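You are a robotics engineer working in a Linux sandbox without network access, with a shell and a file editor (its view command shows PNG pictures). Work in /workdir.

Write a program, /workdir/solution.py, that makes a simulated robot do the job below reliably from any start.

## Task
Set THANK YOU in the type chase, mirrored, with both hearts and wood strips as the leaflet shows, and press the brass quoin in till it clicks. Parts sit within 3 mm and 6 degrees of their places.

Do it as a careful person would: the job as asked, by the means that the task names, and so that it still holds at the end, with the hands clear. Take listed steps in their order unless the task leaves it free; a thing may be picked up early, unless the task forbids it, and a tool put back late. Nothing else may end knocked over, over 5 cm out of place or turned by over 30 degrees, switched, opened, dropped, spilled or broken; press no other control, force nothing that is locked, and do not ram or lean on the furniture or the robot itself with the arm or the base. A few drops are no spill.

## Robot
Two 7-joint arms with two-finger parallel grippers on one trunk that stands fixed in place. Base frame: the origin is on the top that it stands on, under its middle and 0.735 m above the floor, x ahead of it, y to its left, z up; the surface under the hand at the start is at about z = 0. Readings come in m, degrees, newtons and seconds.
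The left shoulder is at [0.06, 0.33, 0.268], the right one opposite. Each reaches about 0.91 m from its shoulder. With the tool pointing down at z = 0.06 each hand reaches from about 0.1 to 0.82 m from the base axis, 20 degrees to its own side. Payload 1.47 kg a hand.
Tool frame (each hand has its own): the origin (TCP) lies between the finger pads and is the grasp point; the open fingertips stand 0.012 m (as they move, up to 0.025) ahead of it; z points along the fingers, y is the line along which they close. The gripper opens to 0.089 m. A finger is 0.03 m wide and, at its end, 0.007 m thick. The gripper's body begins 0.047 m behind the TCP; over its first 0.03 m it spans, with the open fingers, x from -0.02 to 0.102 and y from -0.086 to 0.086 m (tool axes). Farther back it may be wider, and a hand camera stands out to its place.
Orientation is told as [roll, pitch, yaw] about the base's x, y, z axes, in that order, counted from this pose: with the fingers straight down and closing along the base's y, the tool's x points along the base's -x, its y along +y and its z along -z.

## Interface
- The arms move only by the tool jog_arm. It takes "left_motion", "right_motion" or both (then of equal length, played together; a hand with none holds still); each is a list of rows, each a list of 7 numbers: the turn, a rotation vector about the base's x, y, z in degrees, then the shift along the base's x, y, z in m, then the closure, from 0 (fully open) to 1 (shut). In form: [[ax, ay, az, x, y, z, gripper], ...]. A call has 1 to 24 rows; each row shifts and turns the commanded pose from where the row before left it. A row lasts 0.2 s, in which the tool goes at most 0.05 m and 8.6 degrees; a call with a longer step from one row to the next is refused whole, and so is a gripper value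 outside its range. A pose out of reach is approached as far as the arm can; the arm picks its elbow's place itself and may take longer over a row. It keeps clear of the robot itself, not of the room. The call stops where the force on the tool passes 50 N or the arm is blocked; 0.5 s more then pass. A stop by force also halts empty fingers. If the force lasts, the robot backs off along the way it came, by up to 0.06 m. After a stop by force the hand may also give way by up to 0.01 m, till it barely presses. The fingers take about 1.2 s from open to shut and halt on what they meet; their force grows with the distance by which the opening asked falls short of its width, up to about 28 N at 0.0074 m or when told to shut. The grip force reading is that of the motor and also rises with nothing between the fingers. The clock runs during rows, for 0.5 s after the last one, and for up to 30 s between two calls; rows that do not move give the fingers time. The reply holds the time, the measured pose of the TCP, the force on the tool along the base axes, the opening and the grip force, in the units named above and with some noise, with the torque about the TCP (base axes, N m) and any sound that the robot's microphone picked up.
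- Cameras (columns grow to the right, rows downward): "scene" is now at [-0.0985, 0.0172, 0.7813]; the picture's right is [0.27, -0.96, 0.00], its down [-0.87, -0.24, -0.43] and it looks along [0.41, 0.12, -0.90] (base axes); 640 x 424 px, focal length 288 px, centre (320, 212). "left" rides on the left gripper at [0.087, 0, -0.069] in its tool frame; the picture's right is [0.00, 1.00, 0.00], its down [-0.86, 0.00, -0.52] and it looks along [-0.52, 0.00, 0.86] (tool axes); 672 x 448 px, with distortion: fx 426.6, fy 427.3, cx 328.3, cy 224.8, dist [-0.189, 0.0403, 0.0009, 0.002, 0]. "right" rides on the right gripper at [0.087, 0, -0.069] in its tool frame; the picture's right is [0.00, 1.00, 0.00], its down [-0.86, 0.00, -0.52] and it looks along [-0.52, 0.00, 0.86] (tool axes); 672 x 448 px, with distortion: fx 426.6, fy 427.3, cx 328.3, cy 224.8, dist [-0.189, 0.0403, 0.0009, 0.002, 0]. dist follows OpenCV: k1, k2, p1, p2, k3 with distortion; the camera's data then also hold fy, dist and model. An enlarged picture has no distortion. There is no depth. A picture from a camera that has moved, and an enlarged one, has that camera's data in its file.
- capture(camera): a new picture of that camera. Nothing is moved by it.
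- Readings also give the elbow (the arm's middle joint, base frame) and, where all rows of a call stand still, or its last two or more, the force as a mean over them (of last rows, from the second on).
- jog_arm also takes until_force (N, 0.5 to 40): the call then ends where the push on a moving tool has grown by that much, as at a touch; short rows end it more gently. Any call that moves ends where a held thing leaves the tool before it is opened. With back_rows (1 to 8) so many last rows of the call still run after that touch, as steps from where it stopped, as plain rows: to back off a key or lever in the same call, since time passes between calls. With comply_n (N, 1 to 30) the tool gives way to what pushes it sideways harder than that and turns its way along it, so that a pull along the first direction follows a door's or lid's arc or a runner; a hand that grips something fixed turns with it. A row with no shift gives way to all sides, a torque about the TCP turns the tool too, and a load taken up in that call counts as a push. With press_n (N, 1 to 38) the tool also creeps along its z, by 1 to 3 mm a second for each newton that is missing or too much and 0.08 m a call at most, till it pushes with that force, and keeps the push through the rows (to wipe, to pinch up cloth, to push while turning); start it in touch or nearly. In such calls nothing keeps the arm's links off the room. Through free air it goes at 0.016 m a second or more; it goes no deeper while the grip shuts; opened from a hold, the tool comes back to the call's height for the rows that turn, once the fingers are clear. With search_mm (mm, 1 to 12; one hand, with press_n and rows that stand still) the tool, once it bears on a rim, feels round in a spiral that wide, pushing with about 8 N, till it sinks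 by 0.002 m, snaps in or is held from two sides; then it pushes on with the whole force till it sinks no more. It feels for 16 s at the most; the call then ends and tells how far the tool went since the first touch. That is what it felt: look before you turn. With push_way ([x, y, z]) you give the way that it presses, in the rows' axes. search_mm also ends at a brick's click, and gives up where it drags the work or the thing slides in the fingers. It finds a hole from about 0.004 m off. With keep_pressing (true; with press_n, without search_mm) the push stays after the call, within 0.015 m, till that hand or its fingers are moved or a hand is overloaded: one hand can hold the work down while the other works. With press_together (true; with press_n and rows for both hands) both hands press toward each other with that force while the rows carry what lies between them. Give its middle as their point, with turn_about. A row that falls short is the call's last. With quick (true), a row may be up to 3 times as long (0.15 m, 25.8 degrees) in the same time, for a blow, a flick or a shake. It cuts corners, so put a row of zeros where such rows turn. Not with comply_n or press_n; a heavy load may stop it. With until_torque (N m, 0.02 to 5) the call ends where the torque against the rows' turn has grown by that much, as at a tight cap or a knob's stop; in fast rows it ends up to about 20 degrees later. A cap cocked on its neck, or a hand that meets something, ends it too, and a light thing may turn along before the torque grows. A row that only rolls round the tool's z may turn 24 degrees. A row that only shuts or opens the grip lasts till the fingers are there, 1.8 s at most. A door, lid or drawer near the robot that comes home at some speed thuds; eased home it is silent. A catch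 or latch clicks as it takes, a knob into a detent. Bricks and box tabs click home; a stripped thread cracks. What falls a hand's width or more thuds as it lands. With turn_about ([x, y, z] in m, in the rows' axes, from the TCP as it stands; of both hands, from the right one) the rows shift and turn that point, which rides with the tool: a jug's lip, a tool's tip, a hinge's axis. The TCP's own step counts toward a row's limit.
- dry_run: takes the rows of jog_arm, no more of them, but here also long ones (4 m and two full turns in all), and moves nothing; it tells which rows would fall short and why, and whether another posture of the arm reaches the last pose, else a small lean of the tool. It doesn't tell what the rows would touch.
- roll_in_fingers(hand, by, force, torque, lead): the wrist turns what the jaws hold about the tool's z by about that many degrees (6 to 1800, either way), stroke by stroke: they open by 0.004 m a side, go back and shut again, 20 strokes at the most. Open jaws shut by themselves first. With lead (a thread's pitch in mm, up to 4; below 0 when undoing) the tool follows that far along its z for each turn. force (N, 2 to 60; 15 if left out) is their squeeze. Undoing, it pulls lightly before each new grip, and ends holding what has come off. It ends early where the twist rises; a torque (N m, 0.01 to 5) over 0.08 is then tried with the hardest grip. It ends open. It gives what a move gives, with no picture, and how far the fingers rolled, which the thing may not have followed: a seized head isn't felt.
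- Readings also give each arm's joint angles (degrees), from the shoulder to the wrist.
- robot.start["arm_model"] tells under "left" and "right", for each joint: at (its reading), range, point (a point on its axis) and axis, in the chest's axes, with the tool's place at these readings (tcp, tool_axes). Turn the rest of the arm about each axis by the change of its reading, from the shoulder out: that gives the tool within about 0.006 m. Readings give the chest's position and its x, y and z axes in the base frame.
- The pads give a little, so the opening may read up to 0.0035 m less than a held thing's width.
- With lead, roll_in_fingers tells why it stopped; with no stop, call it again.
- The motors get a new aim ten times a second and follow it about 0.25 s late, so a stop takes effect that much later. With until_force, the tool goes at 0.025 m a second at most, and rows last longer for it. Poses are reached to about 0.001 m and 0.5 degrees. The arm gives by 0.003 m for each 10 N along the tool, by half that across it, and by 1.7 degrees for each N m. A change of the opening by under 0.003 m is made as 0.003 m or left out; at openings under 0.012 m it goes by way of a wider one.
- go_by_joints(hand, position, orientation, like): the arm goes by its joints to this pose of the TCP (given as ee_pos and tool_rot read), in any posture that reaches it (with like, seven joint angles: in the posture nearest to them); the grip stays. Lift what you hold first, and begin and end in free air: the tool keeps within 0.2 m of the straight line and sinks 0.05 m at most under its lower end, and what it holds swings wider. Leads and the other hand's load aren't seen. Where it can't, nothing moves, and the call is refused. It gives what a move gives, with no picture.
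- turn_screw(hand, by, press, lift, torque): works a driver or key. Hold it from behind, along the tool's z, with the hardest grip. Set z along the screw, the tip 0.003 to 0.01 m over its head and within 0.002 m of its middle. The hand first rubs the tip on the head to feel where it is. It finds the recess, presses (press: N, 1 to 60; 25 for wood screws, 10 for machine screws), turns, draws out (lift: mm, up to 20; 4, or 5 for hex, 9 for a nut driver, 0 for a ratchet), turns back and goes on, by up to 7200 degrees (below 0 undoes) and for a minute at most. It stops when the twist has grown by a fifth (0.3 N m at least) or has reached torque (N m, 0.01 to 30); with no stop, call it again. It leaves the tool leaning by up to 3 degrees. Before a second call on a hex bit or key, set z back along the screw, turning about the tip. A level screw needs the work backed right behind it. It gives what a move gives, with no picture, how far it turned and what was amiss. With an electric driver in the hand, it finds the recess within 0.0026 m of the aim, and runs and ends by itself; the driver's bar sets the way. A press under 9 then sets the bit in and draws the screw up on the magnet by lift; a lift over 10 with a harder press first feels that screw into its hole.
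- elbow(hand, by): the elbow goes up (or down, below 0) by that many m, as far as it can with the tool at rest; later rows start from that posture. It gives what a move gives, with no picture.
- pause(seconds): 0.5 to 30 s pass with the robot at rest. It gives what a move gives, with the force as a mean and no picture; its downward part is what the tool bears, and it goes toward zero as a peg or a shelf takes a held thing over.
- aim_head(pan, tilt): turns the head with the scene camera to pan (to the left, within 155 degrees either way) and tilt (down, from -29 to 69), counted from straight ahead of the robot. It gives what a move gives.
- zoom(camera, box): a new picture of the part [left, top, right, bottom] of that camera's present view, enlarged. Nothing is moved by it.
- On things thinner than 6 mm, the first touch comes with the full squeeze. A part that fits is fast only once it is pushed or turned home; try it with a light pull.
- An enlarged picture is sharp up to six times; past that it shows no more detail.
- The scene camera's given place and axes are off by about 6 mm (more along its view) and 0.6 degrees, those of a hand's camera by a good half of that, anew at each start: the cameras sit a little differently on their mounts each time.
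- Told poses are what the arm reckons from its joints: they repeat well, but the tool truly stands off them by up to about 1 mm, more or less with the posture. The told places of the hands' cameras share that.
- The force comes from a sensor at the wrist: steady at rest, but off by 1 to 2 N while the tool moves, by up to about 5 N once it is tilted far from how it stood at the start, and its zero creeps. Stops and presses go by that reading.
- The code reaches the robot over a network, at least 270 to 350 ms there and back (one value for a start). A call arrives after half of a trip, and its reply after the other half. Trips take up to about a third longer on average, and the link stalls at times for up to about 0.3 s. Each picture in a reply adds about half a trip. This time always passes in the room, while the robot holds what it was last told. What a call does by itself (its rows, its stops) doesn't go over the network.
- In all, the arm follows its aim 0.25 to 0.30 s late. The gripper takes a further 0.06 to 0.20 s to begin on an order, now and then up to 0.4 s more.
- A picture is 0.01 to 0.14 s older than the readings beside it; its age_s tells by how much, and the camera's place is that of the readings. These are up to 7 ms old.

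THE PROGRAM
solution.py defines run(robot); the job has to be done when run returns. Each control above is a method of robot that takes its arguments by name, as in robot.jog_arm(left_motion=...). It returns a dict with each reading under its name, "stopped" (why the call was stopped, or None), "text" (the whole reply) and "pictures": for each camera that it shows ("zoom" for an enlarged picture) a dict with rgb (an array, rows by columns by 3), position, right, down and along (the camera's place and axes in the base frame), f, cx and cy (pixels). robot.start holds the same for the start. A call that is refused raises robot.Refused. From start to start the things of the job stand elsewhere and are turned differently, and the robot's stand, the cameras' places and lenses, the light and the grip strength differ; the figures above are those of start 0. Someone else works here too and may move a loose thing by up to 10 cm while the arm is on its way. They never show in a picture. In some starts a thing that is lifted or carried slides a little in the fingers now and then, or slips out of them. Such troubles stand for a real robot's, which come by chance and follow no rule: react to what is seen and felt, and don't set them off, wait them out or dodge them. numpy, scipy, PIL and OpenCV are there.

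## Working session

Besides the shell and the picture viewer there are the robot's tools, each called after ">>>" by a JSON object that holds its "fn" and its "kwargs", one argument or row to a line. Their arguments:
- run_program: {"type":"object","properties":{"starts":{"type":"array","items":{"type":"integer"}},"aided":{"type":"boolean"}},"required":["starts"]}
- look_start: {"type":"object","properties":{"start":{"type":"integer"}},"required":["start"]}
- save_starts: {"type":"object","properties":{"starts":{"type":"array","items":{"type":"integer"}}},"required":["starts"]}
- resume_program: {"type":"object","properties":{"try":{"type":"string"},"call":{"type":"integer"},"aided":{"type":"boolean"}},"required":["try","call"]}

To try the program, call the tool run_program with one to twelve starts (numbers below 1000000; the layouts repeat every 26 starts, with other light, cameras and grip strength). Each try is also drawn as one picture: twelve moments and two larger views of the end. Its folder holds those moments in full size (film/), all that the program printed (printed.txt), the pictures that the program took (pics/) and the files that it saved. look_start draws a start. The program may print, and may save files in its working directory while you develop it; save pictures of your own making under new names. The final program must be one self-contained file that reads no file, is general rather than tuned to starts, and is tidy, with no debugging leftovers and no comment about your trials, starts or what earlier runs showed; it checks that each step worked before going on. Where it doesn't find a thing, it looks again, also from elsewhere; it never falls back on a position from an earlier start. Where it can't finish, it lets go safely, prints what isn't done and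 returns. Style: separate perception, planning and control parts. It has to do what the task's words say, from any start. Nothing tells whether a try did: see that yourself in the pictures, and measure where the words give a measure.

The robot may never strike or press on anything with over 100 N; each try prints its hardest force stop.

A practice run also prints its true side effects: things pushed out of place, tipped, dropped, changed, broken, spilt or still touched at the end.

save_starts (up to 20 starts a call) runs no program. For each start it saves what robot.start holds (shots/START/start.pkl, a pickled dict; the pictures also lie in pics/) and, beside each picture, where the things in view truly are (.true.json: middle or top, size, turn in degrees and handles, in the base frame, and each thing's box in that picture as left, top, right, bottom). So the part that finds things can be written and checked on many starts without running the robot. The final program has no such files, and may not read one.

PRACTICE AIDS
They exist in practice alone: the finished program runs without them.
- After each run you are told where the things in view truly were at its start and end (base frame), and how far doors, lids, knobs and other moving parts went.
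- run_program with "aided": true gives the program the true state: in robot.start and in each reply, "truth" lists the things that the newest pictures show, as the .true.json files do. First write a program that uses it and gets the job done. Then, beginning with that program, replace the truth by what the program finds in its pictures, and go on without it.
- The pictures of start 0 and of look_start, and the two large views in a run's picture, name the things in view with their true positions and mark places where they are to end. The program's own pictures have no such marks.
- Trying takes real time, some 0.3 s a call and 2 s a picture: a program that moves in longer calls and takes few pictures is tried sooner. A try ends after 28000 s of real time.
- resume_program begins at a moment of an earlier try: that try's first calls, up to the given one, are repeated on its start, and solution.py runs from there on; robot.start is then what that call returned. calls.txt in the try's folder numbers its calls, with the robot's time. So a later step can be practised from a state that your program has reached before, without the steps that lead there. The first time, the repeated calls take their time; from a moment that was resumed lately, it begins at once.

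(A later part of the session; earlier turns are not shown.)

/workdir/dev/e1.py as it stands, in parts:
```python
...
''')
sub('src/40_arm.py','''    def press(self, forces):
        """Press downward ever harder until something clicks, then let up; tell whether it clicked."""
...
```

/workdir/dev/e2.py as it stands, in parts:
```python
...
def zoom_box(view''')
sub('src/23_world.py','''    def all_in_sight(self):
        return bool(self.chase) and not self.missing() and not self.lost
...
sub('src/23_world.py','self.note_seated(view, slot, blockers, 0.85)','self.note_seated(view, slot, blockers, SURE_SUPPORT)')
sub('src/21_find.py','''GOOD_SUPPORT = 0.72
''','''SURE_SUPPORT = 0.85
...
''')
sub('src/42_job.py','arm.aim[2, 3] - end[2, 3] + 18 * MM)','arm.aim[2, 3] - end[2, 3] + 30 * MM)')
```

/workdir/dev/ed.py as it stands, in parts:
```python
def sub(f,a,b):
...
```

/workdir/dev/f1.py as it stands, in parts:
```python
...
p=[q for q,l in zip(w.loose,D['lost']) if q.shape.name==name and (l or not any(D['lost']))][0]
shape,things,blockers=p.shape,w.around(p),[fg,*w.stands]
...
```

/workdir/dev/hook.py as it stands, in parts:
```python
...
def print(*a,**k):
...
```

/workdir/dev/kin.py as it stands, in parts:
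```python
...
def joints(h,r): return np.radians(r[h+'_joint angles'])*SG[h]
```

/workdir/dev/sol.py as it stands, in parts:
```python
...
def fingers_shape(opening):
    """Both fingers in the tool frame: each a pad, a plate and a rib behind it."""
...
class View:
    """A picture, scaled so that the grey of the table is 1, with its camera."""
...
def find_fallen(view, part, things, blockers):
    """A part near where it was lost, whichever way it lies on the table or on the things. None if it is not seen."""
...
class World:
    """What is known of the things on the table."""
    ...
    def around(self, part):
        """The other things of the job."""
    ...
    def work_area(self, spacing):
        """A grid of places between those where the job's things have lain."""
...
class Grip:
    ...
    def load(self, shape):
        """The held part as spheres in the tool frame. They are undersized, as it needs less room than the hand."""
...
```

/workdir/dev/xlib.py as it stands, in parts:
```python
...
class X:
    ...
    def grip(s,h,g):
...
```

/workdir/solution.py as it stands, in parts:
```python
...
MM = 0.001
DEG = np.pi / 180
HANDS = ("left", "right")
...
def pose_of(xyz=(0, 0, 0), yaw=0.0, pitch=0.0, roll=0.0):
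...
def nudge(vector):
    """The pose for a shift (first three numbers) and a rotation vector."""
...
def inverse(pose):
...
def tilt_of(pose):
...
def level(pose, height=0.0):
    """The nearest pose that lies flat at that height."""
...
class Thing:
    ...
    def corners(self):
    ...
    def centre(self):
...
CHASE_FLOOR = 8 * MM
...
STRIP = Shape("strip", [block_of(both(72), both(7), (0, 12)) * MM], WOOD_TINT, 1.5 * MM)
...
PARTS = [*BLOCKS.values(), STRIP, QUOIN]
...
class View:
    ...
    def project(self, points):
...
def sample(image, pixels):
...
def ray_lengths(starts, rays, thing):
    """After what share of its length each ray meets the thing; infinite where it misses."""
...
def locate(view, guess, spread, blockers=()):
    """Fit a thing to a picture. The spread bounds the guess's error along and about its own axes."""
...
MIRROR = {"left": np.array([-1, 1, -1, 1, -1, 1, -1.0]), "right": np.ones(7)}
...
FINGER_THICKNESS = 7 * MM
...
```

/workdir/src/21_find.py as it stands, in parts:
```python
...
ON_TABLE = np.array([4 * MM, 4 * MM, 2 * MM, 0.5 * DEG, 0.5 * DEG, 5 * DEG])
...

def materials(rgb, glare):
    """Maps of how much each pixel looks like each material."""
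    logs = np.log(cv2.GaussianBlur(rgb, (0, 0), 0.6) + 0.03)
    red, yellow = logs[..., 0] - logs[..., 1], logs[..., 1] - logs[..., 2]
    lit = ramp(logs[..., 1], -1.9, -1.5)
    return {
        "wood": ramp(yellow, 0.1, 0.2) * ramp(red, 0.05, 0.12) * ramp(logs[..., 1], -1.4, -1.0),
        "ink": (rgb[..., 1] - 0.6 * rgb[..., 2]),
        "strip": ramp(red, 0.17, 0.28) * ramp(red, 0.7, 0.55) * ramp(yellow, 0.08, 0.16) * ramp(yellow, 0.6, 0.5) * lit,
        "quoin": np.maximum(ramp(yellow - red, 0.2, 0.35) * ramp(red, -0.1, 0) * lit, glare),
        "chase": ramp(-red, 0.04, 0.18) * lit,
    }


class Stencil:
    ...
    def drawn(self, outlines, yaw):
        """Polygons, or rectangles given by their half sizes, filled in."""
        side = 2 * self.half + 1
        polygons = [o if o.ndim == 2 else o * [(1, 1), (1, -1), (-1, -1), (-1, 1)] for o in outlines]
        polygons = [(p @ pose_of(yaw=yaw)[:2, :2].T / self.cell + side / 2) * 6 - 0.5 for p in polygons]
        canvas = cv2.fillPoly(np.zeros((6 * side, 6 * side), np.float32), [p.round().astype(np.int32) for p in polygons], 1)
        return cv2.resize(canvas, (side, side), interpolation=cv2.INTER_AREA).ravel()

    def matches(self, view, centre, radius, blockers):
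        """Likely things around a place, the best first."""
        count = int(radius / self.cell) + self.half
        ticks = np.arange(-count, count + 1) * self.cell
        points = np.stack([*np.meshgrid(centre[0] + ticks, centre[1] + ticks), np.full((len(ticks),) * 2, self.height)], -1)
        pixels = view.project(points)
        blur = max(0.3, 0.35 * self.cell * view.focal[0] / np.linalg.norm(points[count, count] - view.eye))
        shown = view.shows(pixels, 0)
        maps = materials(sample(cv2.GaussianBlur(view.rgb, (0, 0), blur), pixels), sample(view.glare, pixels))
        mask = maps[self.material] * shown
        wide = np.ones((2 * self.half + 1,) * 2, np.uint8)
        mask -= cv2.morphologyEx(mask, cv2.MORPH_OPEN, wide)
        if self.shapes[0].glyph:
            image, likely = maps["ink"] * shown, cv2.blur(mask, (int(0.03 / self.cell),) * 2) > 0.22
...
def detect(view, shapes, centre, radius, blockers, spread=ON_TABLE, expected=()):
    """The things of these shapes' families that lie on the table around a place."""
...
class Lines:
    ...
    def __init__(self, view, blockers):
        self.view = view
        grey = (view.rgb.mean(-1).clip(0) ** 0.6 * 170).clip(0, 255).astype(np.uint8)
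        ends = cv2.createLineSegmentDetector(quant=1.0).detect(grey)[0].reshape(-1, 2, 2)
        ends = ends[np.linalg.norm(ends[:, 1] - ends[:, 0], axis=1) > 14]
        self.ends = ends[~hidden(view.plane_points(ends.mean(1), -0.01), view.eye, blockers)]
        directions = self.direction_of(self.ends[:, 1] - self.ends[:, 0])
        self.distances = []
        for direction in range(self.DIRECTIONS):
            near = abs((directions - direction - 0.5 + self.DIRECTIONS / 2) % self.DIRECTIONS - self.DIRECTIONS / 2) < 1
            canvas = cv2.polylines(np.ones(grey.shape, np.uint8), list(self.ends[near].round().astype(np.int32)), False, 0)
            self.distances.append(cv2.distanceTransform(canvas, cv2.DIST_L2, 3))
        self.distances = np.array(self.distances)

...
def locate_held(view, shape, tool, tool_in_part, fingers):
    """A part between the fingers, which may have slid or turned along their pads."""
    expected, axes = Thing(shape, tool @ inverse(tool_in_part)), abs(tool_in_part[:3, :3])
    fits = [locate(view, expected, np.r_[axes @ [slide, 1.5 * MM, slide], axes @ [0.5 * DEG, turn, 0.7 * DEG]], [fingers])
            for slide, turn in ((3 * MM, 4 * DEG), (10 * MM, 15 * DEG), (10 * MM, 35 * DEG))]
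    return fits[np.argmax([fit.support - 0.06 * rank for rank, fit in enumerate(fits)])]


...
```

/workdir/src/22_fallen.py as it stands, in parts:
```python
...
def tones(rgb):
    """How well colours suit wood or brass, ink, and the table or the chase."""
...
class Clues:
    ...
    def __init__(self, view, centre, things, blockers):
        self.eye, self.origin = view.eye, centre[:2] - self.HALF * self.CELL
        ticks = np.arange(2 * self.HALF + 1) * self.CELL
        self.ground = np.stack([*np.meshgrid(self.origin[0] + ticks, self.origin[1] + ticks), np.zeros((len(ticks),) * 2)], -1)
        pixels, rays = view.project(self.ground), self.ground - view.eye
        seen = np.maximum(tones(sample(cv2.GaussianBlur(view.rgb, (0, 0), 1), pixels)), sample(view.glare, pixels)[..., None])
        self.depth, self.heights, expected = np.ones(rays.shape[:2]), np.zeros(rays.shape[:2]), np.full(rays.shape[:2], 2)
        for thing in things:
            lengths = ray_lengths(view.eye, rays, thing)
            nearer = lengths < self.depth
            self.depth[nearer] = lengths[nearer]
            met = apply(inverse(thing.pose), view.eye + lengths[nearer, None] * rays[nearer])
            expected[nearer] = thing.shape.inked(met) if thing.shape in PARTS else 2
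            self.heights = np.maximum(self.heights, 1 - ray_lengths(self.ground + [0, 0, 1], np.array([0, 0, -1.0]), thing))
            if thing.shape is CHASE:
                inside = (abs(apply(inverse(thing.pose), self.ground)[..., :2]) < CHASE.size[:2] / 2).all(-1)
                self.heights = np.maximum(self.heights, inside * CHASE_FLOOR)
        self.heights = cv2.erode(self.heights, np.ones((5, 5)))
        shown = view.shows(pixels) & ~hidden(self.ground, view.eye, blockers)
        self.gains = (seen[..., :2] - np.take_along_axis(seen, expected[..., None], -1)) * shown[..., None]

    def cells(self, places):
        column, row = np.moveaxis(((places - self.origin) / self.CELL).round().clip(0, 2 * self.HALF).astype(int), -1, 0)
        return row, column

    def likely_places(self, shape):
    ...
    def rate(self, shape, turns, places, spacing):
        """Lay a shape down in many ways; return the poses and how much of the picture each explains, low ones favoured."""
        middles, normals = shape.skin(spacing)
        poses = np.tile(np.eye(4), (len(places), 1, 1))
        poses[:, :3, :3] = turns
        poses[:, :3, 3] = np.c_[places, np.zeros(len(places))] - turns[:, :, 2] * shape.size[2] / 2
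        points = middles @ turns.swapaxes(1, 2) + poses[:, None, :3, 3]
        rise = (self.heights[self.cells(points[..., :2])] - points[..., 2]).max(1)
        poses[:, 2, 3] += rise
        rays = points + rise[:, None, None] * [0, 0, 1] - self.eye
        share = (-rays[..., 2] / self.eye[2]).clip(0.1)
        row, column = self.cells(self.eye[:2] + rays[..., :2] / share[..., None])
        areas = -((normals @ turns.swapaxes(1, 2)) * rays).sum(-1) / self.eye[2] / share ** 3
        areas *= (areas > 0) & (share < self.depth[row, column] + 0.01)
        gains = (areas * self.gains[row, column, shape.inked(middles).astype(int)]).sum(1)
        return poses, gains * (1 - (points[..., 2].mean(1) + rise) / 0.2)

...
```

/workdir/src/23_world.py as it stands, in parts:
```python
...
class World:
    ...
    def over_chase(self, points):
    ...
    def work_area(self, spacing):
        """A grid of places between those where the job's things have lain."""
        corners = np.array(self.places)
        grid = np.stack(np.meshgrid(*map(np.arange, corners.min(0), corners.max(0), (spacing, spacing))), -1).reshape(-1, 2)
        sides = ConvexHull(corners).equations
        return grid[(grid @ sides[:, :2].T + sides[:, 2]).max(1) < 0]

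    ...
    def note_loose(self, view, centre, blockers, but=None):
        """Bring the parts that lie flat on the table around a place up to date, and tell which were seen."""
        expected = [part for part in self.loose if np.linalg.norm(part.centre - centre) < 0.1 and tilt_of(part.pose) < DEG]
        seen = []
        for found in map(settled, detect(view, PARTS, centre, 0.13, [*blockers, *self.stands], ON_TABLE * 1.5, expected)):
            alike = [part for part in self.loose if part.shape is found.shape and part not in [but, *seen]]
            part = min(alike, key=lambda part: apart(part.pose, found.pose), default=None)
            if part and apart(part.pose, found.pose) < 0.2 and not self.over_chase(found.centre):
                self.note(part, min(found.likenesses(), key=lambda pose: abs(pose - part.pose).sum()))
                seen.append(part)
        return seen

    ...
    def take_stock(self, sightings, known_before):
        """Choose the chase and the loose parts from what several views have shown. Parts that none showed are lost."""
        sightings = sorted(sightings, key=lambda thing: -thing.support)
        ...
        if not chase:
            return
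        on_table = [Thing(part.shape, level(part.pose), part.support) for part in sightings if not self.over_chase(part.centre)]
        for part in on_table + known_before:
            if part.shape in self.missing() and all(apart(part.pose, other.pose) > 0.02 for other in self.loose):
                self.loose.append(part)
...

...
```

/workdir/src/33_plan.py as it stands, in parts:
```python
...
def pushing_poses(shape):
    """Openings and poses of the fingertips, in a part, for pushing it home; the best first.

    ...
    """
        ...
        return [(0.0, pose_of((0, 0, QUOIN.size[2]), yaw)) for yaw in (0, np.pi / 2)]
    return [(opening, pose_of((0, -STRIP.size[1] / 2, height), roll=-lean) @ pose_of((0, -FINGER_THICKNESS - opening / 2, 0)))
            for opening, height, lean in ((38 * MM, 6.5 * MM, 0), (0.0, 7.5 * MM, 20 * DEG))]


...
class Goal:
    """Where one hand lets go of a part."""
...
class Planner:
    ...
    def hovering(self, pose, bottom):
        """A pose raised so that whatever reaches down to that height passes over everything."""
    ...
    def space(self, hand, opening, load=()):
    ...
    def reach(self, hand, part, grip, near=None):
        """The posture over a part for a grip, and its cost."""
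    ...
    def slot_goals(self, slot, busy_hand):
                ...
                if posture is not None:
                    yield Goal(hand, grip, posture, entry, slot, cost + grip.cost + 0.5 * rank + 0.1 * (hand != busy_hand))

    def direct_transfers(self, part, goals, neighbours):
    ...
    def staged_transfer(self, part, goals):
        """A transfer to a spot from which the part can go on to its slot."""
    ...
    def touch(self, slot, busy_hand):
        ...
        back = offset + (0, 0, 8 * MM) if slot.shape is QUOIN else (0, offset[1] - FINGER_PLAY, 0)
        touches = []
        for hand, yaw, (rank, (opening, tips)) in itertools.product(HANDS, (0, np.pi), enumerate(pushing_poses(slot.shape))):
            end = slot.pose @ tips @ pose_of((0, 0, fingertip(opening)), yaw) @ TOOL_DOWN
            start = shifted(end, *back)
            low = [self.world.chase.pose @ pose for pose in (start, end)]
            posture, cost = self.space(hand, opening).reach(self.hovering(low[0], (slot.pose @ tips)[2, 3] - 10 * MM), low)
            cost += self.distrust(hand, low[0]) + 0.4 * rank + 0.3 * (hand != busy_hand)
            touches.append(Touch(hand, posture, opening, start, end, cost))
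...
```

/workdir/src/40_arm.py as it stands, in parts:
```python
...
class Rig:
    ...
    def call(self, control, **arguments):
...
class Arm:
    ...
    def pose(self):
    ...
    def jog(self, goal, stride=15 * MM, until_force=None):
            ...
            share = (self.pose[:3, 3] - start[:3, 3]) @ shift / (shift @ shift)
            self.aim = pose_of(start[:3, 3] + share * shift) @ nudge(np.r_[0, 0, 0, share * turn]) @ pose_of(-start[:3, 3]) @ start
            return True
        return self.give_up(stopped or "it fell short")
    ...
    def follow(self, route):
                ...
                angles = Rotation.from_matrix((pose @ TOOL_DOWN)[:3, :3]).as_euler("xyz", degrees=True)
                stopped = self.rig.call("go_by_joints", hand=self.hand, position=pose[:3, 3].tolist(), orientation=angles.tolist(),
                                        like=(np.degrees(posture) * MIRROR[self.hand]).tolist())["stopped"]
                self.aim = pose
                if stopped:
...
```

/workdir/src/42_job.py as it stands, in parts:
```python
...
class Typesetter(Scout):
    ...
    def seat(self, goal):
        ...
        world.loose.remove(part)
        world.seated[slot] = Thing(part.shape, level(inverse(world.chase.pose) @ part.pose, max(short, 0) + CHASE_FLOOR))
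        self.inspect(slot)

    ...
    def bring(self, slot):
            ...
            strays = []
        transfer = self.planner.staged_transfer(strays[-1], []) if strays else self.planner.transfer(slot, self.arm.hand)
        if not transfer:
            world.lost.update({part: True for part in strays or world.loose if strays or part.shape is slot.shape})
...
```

```bash
cd /workdir && cp -r src src_before_tidy && cd dev && python3 - <<'EOF'
from ed import sub
# 21_find
sub('src/21_find.py', '''        canvas = cv2.fillPoly(np.zeros((6 * side, 6 * side), np.float32), [p.round().astype(np.int32) for p in polygons], 1)
''', '''        canvas = np.zeros((6 * side, 6 * side), np.float32)
        cv2.fillPoly(canvas, [p.round().astype(np.int32) for p in polygons], 1)
''')
sub('src/21_find.py', '''        ticks = np.arange(-count, count + 1) * self.cell
        points = np.stack([*np.meshgrid(centre[0] + ticks, centre[1] + ticks), np.full((len(ticks),) * 2, self.height)], -1)
''', '''        points = level_grid(centre, count, self.cell, self.height)
''')
sub('src/21_find.py', '''def materials(rgb, glare):
''', '''def level_grid(centre, count, cell, height):
    """A level square of points that reaches so many cells to each side of a place."""
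    ticks = np.arange(-count, count + 1) * cell
    x, y = np.meshgrid(centre[0] + ticks, centre[1] + ticks)
    return np.stack([x, y, np.full_like(x, height)], -1)


def materials(rgb, glare):
''')
sub('src/21_find.py', '''            canvas = cv2.polylines(np.ones(grey.shape, np.uint8), list(self.ends[near].round().astype(np.int32)), False, 0)
''', '''            segments = list(self.ends[near].round().astype(np.int32))
            canvas = cv2.polylines(np.ones(grey.shape, np.uint8), segments, False, 0)
''')
sub('src/21_find.py', '''    fits = [locate(view, expected, np.r_[axes @ [slide, 1.5 * MM, slide], axes @ [0.5 * DEG, turn, 0.7 * DEG]], [fingers])
            for slide, turn in ((3 * MM, 4 * DEG), (10 * MM, 15 * DEG), (10 * MM, 35 * DEG))]
''', '''    spreads = [np.r_[axes @ [slide, 1.5 * MM, slide], axes @ [0.5 * DEG, turn, 0.7 * DEG]]
               for slide, turn in ((3 * MM, 4 * DEG), (10 * MM, 15 * DEG), (10 * MM, 35 * DEG))]
    fits = [locate(view, expected, spread, [fingers]) for spread in spreads]
''')
# 22_fallen
sub('src/22_fallen.py', '''        ticks = np.arange(2 * self.HALF + 1) * self.CELL
        self.ground = np.stack([*np.meshgrid(self.origin[0] + ticks, self.origin[1] + ticks), np.zeros((len(ticks),) * 2)], -1)
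        pixels, rays = view.project(self.ground), self.ground - view.eye
        seen = np.maximum(tones(sample(cv2.GaussianBlur(view.rgb, (0, 0), 1), pixels)), sample(view.glare, pixels)[..., None])
        self.depth, self.heights, expected = np.ones(rays.shape[:2]), np.zeros(rays.shape[:2]), np.full(rays.shape[:2], 2)
''', '''        self.ground = level_grid(centre, self.HALF, self.CELL, 0)
        pixels, rays = view.project(self.ground), self.ground - view.eye
        colours = sample(cv2.GaussianBlur(view.rgb, (0, 0), 1), pixels)
        seen = np.maximum(tones(colours), sample(view.glare, pixels)[..., None])
        self.depth, self.heights, expected = (np.full(rays.shape[:2], value) for value in (1.0, 0.0, 2))
''')
sub('src/22_fallen.py', '''            self.heights = np.maximum(self.heights, 1 - ray_lengths(self.ground + [0, 0, 1], np.array([0, 0, -1.0]), thing))
''', '''            drops = ray_lengths(self.ground + [0, 0, 1], np.array([0, 0, -1.0]), thing)
            self.heights = np.maximum(self.heights, 1 - drops)
''')
sub('src/22_fallen.py', '''        column, row = np.moveaxis(((places - self.origin) / self.CELL).round().clip(0, 2 * self.HALF).astype(int), -1, 0)
        return row, column
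''', '''        indices = ((places - self.origin) / self.CELL).round().clip(0, 2 * self.HALF).astype(int)
        return indices[..., 1], indices[..., 0]
''')
sub('src/22_fallen.py', '''        """Lay a shape down in many ways; return the poses and how much of the picture each explains, low ones favoured."""
''', '''        """Lay a shape down in many ways; return the poses and how much of the picture each explains."""
''')
# 23_world
sub('src/23_world.py', '''        grid = np.stack(np.meshgrid(*map(np.arange, corners.min(0), corners.max(0), (spacing, spacing))), -1).reshape(-1, 2)
''', '''        ticks = map(np.arange, corners.min(0), corners.max(0), (spacing, spacing))
        grid = np.stack(np.meshgrid(*ticks), -1).reshape(-1, 2)
''')
sub('src/23_world.py', '''        expected = [part for part in self.loose if np.linalg.norm(part.centre - centre) < 0.1 and tilt_of(part.pose) < DEG]
        seen = []
        for found in map(settled, detect(view, PARTS, centre, 0.13, [*blockers, *self.stands], ON_TABLE * 1.5, expected)):
''', '''        flat = [part for part in self.loose if tilt_of(part.pose) < DEG]
        expected = [part for part in flat if np.linalg.norm(part.centre - centre) < 0.1]
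        sightings = detect(view, PARTS, centre, 0.13, [*blockers, *self.stands], ON_TABLE * 1.5, expected)
        seen = []
        for found in map(settled, sightings):
''')
sub('src/23_world.py', '''        on_table = [Thing(part.shape, level(part.pose), part.support) for part in sightings if not self.over_chase(part.centre)]
''', '''        on_table = [Thing(part.shape, level(part.pose), part.support)
                    for part in sightings if not self.over_chase(part.centre)]
''')
# 33_plan
sub('src/33_plan.py', '''    return [(opening, pose_of((0, -STRIP.size[1] / 2, height), roll=-lean) @ pose_of((0, -FINGER_THICKNESS - opening / 2, 0)))
            for opening, height, lean in ((38 * MM, 6.5 * MM, 0), (0.0, 7.5 * MM, 20 * DEG))]
''', '''    side = -STRIP.size[1] / 2
    return [(opening, pose_of((0, side, height), roll=-lean) @ pose_of((0, -FINGER_THICKNESS - opening / 2, 0)))
            for opening, height, lean in ((38 * MM, 6.5 * MM, 0), (0.0, 7.5 * MM, 20 * DEG))]
''')
sub('src/33_plan.py', '''                    yield Goal(hand, grip, posture, entry, slot, cost + grip.cost + 0.5 * rank + 0.1 * (hand != busy_hand))
''', '''                    cost += grip.cost + 0.5 * rank + 0.1 * (hand != busy_hand)
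                    yield Goal(hand, grip, posture, entry, slot, cost)
''')
sub('src/33_plan.py', '''        touches = []
        for hand, yaw, (rank, (opening, tips)) in itertools.product(HANDS, (0, np.pi), enumerate(pushing_poses(slot.shape))):
''', '''        ways, touches = enumerate(pushing_poses(slot.shape)), []
        for hand, yaw, (rank, (opening, tips)) in itertools.product(HANDS, (0, np.pi), ways):
''')
sub('src/33_plan.py', '''            posture, cost = self.space(hand, opening).reach(self.hovering(low[0], (slot.pose @ tips)[2, 3] - 10 * MM), low)
''', '''            hover = self.hovering(low[0], (slot.pose @ tips)[2, 3] - 10 * MM)
            posture, cost = self.space(hand, opening).reach(hover, low)
''')
# 40_arm
sub('src/40_arm.py', '''            self.aim = pose_of(start[:3, 3] + share * shift) @ nudge(np.r_[0, 0, 0, share * turn]) @ pose_of(-start[:3, 3]) @ start
''', '''            self.aim = nudge(np.r_[start[:3, 3] + share * shift, share * turn]) @ pose_of(-start[:3, 3]) @ start
''')
sub('src/40_arm.py', '''                stopped = self.rig.call("go_by_joints", hand=self.hand, position=pose[:3, 3].tolist(), orientation=angles.tolist(),
                                        like=(np.degrees(posture) * MIRROR[self.hand]).tolist())["stopped"]
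''', '''                joints = np.degrees(posture) * MIRROR[self.hand]
                stopped = self.rig.call("go_by_joints", hand=self.hand, position=pose[:3, 3].tolist(),
                                        orientation=angles.tolist(), like=joints.tolist())["stopped"]
''')
# 42_job
sub('src/42_job.py', '''        world.seated[slot] = Thing(part.shape, level(inverse(world.chase.pose) @ part.pose, max(short, 0) + CHASE_FLOOR))
''', '''        height = CHASE_FLOOR + max(short, 0)
        world.seated[slot] = Thing(part.shape, level(inverse(world.chase.pose) @ part.pose, height))
''')
sub('src/42_job.py', '''        transfer = self.planner.staged_transfer(strays[-1], []) if strays else self.planner.transfer(slot, self.arm.hand)
''', '''        if strays:
            transfer = self.planner.staged_transfer(strays[-1], [])
        else:
            transfer = self.planner.transfer(slot, self.arm.hand)
''')
EOF
cd /workdir && python3 build.py && awk 'length>120 {print FILENAME": "FNR": "length}' solution.py; python3 - <<'EOF'
import ast,collections,re
src=open('/workdir/solution.py').read(); t=ast.parse(src)
defs=[]
for n in ast.walk(t):
    if isinstance(n,(ast.FunctionDef,ast.ClassDef)): defs.append(n.name)
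for n in t.body:
    if isinstance(n,ast.Assign):
        for x in ast.walk(n.targets[0]):
            if isinstance(x,ast.Name): defs.append(x.id)
    if isinstance(n,(ast.Import,ast.ImportFrom)): defs+= [a.asname or a.name for a in n.names]
uses=collections.Counter()
for n in ast.walk(t):
    if isinstance(n,ast.Name) and isinstance(n.ctx,ast.Load): uses[n.id]+=1
    if isinstance(n,ast.Attribute) and isinstance(n.ctx,ast.Load): uses[n.attr]+=1
print('unused', [d for d in defs if not uses[d]])
st={n.attr for n in ast.walk(t) if isinstance(n,ast.Attribute) and isinstance(n.ctx,ast.Store)}
print('attrs never read',[a for a in st if not uses[a]])
EOF
cat dev/hook.py | head -80; cat dev/f1.py | head -40
```

```text
2286 lines
unused ['run']
attrs never read []
# ---- dev hooks ----
import pickle,time,traceback,re
np.set_printoptions(suppress=True,linewidth=200,precision=1)
SV=np.array([1e3]*3+[1/DEG]*3)
LOG=open('log.txt','w'); CTX={'n':0,'job':None}
def log(*a): print(*a,file=LOG,flush=True)
def f1(v): return '['+' '.join(f'{x:.1f}' for x in v)+']'
def wrap(cls,name,after=None,before=None):
    f=getattr(cls,name)
    def g(self,*a,**k):
        if before: before(self,*a,**k)
        r=f(self,*a,**k)
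        if after: after(self,r,*a,**k)
        return r
    setattr(cls,name,g)
def _call(self,r,control,**k):
    CTX['n']+=1; CTX['truth']=r.get('truth') or CTX.get('truth')
    for l in r['text'].split('\n'):
        if control in('jog_arm','go_by_joints') and not re.match(r'(clock|left_|right_|chest|head pan|\w+ joints allow|.*as much as was asked|$)',l): log('   !',CTX['n'],control,l[:260])
    if CTX.get('pressing'): log('    pressing',CTX['job'].arm.reading('contact_force'),inchase(CTX['job'].arm),r.get('heard'))
    if control=='go_by_joints':
        d=np.array(r[k['hand']+'_joint angles'])-k['like']
        if abs(d[[1,3,4,5,6]]).max()>8 or abs(d[0]+d[2])>8: log('   ! posture',CTX['n'],f1(k['like']),f1(d))
wrap(Rig,'call',_call)
def inchase(arm):
    w=CTX['job'].world
    return f1(apply(inverse(w.chase.pose),arm.pose[:3,3])*1e3) if w.chase else ''
def _feel(self,r,shift,force,stride=0): log('    feel',CTX['n'],f1(np.array(shift)*1e3),'T' if r else '-',inchase(self),self.reading('contact_force'))
wrap(Arm,'feel',_feel)
def _press(self,r,*a): CTX['pressing']=False; log('   press',CTX['n'],inchase(self),self.reading('contact_force'),r)
wrap(Arm,'press',_press,before=lambda *a:CTX.update(pressing=True))
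_rc=Rig.call
def near(hand,q):
    a=CTX['job'].arms[hand]; sp=Space(hand,[],a.aimed_opening or 0.04); c,r,l=arm_spheres(hand,q[None],sp.in_tool); c=c[0]; F=sp.fixed
    g=np.linalg.norm(c[:,None]-F[None,:,:3],axis=-1)-r[:,None]-F[None,:,3]; g[l<2]=9; i,j=np.unravel_index(g.argmin(),g.shape)
    return round(g.min()*1e3),int(l[i]),(c[i]*1e3).round().astype(int).tolist()
def _rcall(self,control,**k):
    if control!='go_by_joints': return _rc(self,control,**k)
    h=k['hand']; q=np.radians(k['like'])*MIRROR[h]; q0=CTX['job'].arms[h].posture; n=near(h,q)
    try: r=_rc(self,control,**k)
    except Refusal:
        log('   REFUSED',h,f1(np.degrees(q0)),f1(np.degrees(q)),near(h,q0),n,'own',round(Space(h,[],0.04).measure(q[None])[0][0]*1e3)); raise
    if n[0]<25: log('    feel near',h,n)
    return r
Rig.call=_rcall
def _init(self,r,robot): CTX['job']=self
wrap(Typesetter,'__init__',_init)
def _tr(self,t):
    g=t.goal
    log(t.part.shape.name,CTX['n'],f"{g.hand[0]} {t.cost:.1f} from {(t.part.centre*1e3).round().astype(int).tolist()} t{tilt_of(t.part.pose)/DEG:.0f}"+(f' to {(g.pose[:2,3]*1e3).round().astype(int).tolist()} t{tilt_of(g.pose)/DEG:.0f} lean {lean_of(t.part.pose@g.grip.tool)/DEG:.0f}' if not g.slot else ''))
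wrap(Typesetter,'pick_up',before=_tr)
_lh=locate_held
def locate_held(view,shape,tool,tip,fingers):
    r=_lh(view,shape,tool,tip,fingers); log('  held',CTX['n'],f1(as_vector(tip@inverse(tool)@r.pose)*SV),f'{r.support:.2f}'); return r
_ff=find_fallen
def find_fallen(view,part,things,blockers):
    r=_ff(view,part,things,blockers); log('  FALLEN',CTX['n'],part.shape.name,r and (f1(r.centre*1e3),round(yaw_of(r.pose)/DEG),round(tilt_of(r.pose)/DEG),round(r.support,2)),
      [(t['centre'],t['yaw'],t['tilt']) for t in CTX.get('truth') or [] if np.linalg.norm(np.array(t['centre'])-part.centre)<0.1 and (f'letter {part.shape.name.lower()} ' in t['name'] or len(part.shape.name)>1 and part.shape.name in t['name'])]); return r
def _seated(self,ok,view,slot,*a,**k):
    r=self.seated[slot]; o,t=misplacement(slot,r)
    if len(a)<2 or ok and (abs(o).max()>2*MM or t>2.5*DEG): log('  seated' if len(a)<2 else '  REVIEW',CTX['n'],slot.shape.name,f1(o*1e3),f'{t/DEG:.1f} {r.support:.2f}' if ok else 'UNSEEN')
wrap(World,'note_seated',_seated)
_print=print
def print(*a,**k):
    if 'file' not in k: log('>>',CTX['n'],*a)
    else: _print(*a,**k)
def errs(w):
    E=[]
    for t in CTX['job'].rig.robot.start.get('truth') or []:
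        m=[np.linalg.norm(p.pose[:2,3]-t['centre'][:2])*1e3 for p in w.loose+w.stands+[w.chase] if (p.shape.name in t['name'] and len(p.shape.name)>1) or f'letter {p.shape.name.lower()} ' in t['name']]
        if m: E.append(f"{t['name'].replace('letter ','')[:6]}:{min(m):.0f}" if min(m)>3.5 else '.')
    return ''.join(E)
def _stock(self,r,parts,kb): log('stock',CTX['n'],'missing',[s.name for s in self.missing()],'stands',[f1([*s.pose[:2,3]*1e3,yaw_of(s.pose)/DEG]) for s in self.stands],' '.join(f'{p.shape.name}:{p.support:.2f}' for p in self.loose if p.support<0.9),'corr',f1(as_vector(CTX['job'].scene_correction)*SV),'err',errs(self))
wrap(World,'take_stock',_stock)
def _look(self,v):
    j=CTX['job']; w=j.world
    nm=lambda t:(t.shape.name,t.pose)
    pickle.dump(dict(rgb=(v.rgb*100).clip(0,255).astype(np.uint8),glare=v.glare>0,pose=v.pose,focal=v.focal,centre=v.centre,dist=v.distortion,tool=self.pose,opening=self.opening,truth=CTX.get('truth'),
       chase=w.chase.pose if w.chase else np.eye(4),stands=[s.pose for s in w.stands],loose=[nm(t) for t in w.loose],lost=[w.lost.get(t) for t in w.loose],held=j.held and nm(j.in_hand()),seated=[nm(w.in_chase(t)) for t in w.seated.values()]),open(f"v{CTX['n']:03d}.pkl",'wb'))
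wrap(Arm,'look',_look)
from v import *
r,n,name=sys.argv[1:4]
v,w,fg,D=vload(f'{rd(r)}/v{int(n):03d}.pkl')
p=[q for q,l in zip(w.loose,D['lost']) if q.shape.name==name and (l or not any(D['lost']))][0]
shape,things,blockers=p.shape,w.around(p),[fg,*w.stands]
clues,random=Clues(v,p.centre,things,blockers),np.random.default_rng(0)
rests = [RESTS[0], RESTS[3]] if shape is STRIP else RESTS
out=[]
for place, k, may_tilt in itertools.product(clues.likely_places(shape), range(len(rests)), (False, True)):
    pose, gain = clues.best_pose(shape, rests[k], may_tilt, place, random); g=Thing(shape,pose)
    f = locate(v, g, ANY_WAY, [*things, *blockers])
    out.append((gain*f.support,f,f'{k} {may_tilt} {g.centre*1e3} t{tilt_of(pose)/DEG:.0f} gain {gain*1e6:.0f} -> {f.centre*1e3} t{tilt_of(f.pose)/DEG:.0f} {f.support:.2f}'))
out.sort(key=lambda o:-o[0])
for o in out[:6]: print(o[2])
print([(t['centre'],t['yaw'],t['tilt']) for t in D['truth'] if name.lower()+' ' in t['name']+' ' and np.linalg.norm(t['centre']-p.centre)<0.1])
sheet([draw(v,[o[1]],things+blockers) for o in out[:3]])
```

```bash
cd /workdir && cat build.py dev/v.py && ls; ls runs 2>/dev/null | tail -5
```

```text
import sys,glob
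src=''.join(open(f).read() for f in sorted(glob.glob('/workdir/src/*.py')))
src=src.rstrip()+'\n'
open('/workdir/dev/sol.py','w').write(src)
for f in sys.argv[1:]: src+='\n\n'+open(f).read()
open('/workdir/solution.py','w').write(src)
compile(src,'solution.py','exec')
print(src.count('\n'),'lines')
from t import *
SH={**BLOCKS,'strip':STRIP,'quoin':QUOIN}
def rd(n):
    return sorted(glob.glob(f'/workdir/runs/{n}*'))[0] if '/' not in str(n) else n
def vload(f):
    D=load(f); v=View.__new__(View); v.pose,v.focal,v.centre,v.distortion=D['pose'],D['focal'],D['centre'],D['dist']
    v.rgb=(D['rgb']+0.5).astype(np.float32)/100; v.glare=D['glare'].astype(np.float32); v.size=np.array(v.rgb.shape[1::-1])
    w=World(); w.chase=Thing(CHASE,D['chase']); w.stands=[Thing(STAND,p) for p in D['stands']]; w.loose=[Thing(SH[n],p) for n,p in D['loose']]
    for slot,(n,p) in zip(SLOTS,D['seated']): w.seated[slot]=Thing(SH[n],inverse(D['chase'])@p)
    return v,w,Thing(fingers_shape(D['opening']),D['tool']),D
if __name__=='__main__':
    d=rd(sys.argv[1]); fs=sorted(glob.glob(d+'/v*.pkl')); ims=[]
    sel=[fs[int(a)] if a[0]=='-' else f'{d}/v{int(a):03d}.pkl' for a in sys.argv[2:]] or fs
    for f in sel:
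        v,w,fg,D=vload(f); T=[w.chase,*w.loose,*map(w.in_chase,w.seated.values()),*w.stands]
        im=draw(v,T,T+[fg],text=False); cv2.putText(im,f[-7:-4],(5,20),0,0.7,(0,255,255),2); ims.append(im)
    sheet(ims,cols=min(3,len(ims)),sc=0.9)
def pics(d):
    out=[]
    for f in sorted(glob.glob(rd(d)+'/pics/*.json')):
        if 'true' in f: continue
        p=json.load(open(f)); g=glob.glob(f[:-5]+'.png')+glob.glob(f[:-5]+'.jpg')
        p['rgb']=cv2.imread(g[0])[...,::-1].copy(); p['file']=f.split('/')[-1]; out.append(p)
    return out
build.py
dev
mont.py
pics
pm.py
runs
shots
solution.py
src
src_before_tidy
start0
tab.py
030_start16
030_start20
030_start22
030_start23
030_start9
```

```bash
cd /workdir && cat src_before_tidy/*.py > dev/sol_old.py && cd dev && cat > e1.py <<'EOF'
import glob,pickle,numpy as np,importlib
import sol,sol_old
res=[]
for M in (sol,sol_old):
    SH={**M.BLOCKS,'strip':M.STRIP,'quoin':M.QUOIN}; out=[]
    for f in sorted(glob.glob('/workdir/runs/030_start22/v*.pkl'))[::9]:
        D=pickle.load(open(f,'rb')); v=M.View.__new__(M.View); v.pose,v.focal,v.centre,v.distortion=D['pose'],D['focal'],D['centre'],D['dist']
        v.rgb=(D['rgb']+0.5).astype(np.float32)/100; v.glare=D['glare'].astype(np.float32); v.size=np.array(v.rgb.shape[1::-1])
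        w=M.World(); w.chase=M.Thing(M.CHASE,D['chase']); w.loose=[M.Thing(SH[n],p) for n,p in D['loose']]
        fg=M.Thing(M.fingers_shape(D['opening']),D['tool'])
        out+=[t.pose for t in M.detect(v,M.PARTS+[M.CHASE],v.middle,0.2,[fg])]
        if w.loose:
            p=min(w.loose,key=lambda p:np.linalg.norm(p.centre-v.middle)); r=M.find_fallen(v,p,w.around(p),[fg]); out+=[r.pose] if r else []
            w.places=[t.pose[:2,3] for t in w.loose+[w.chase]]
            if len(w.places)>3: out.append(np.full((4,4),w.work_area(0.025).sum()))
    res.append(np.array(out))
print(res[0].shape,res[1].shape,abs(res[0]-res[1]).max())
EOF
time python3 e1.py; cd ..; python3 build.py; grep -n "truth\|open(\|pickle\|start [0-9]\|run 0" solution.py
```

```text
(20, 4, 4) (20, 4, 4) 4.930021668680951e-12
2286 lines
real	1m11.163s
user	1m15.731s
sys	0m0.600s
```

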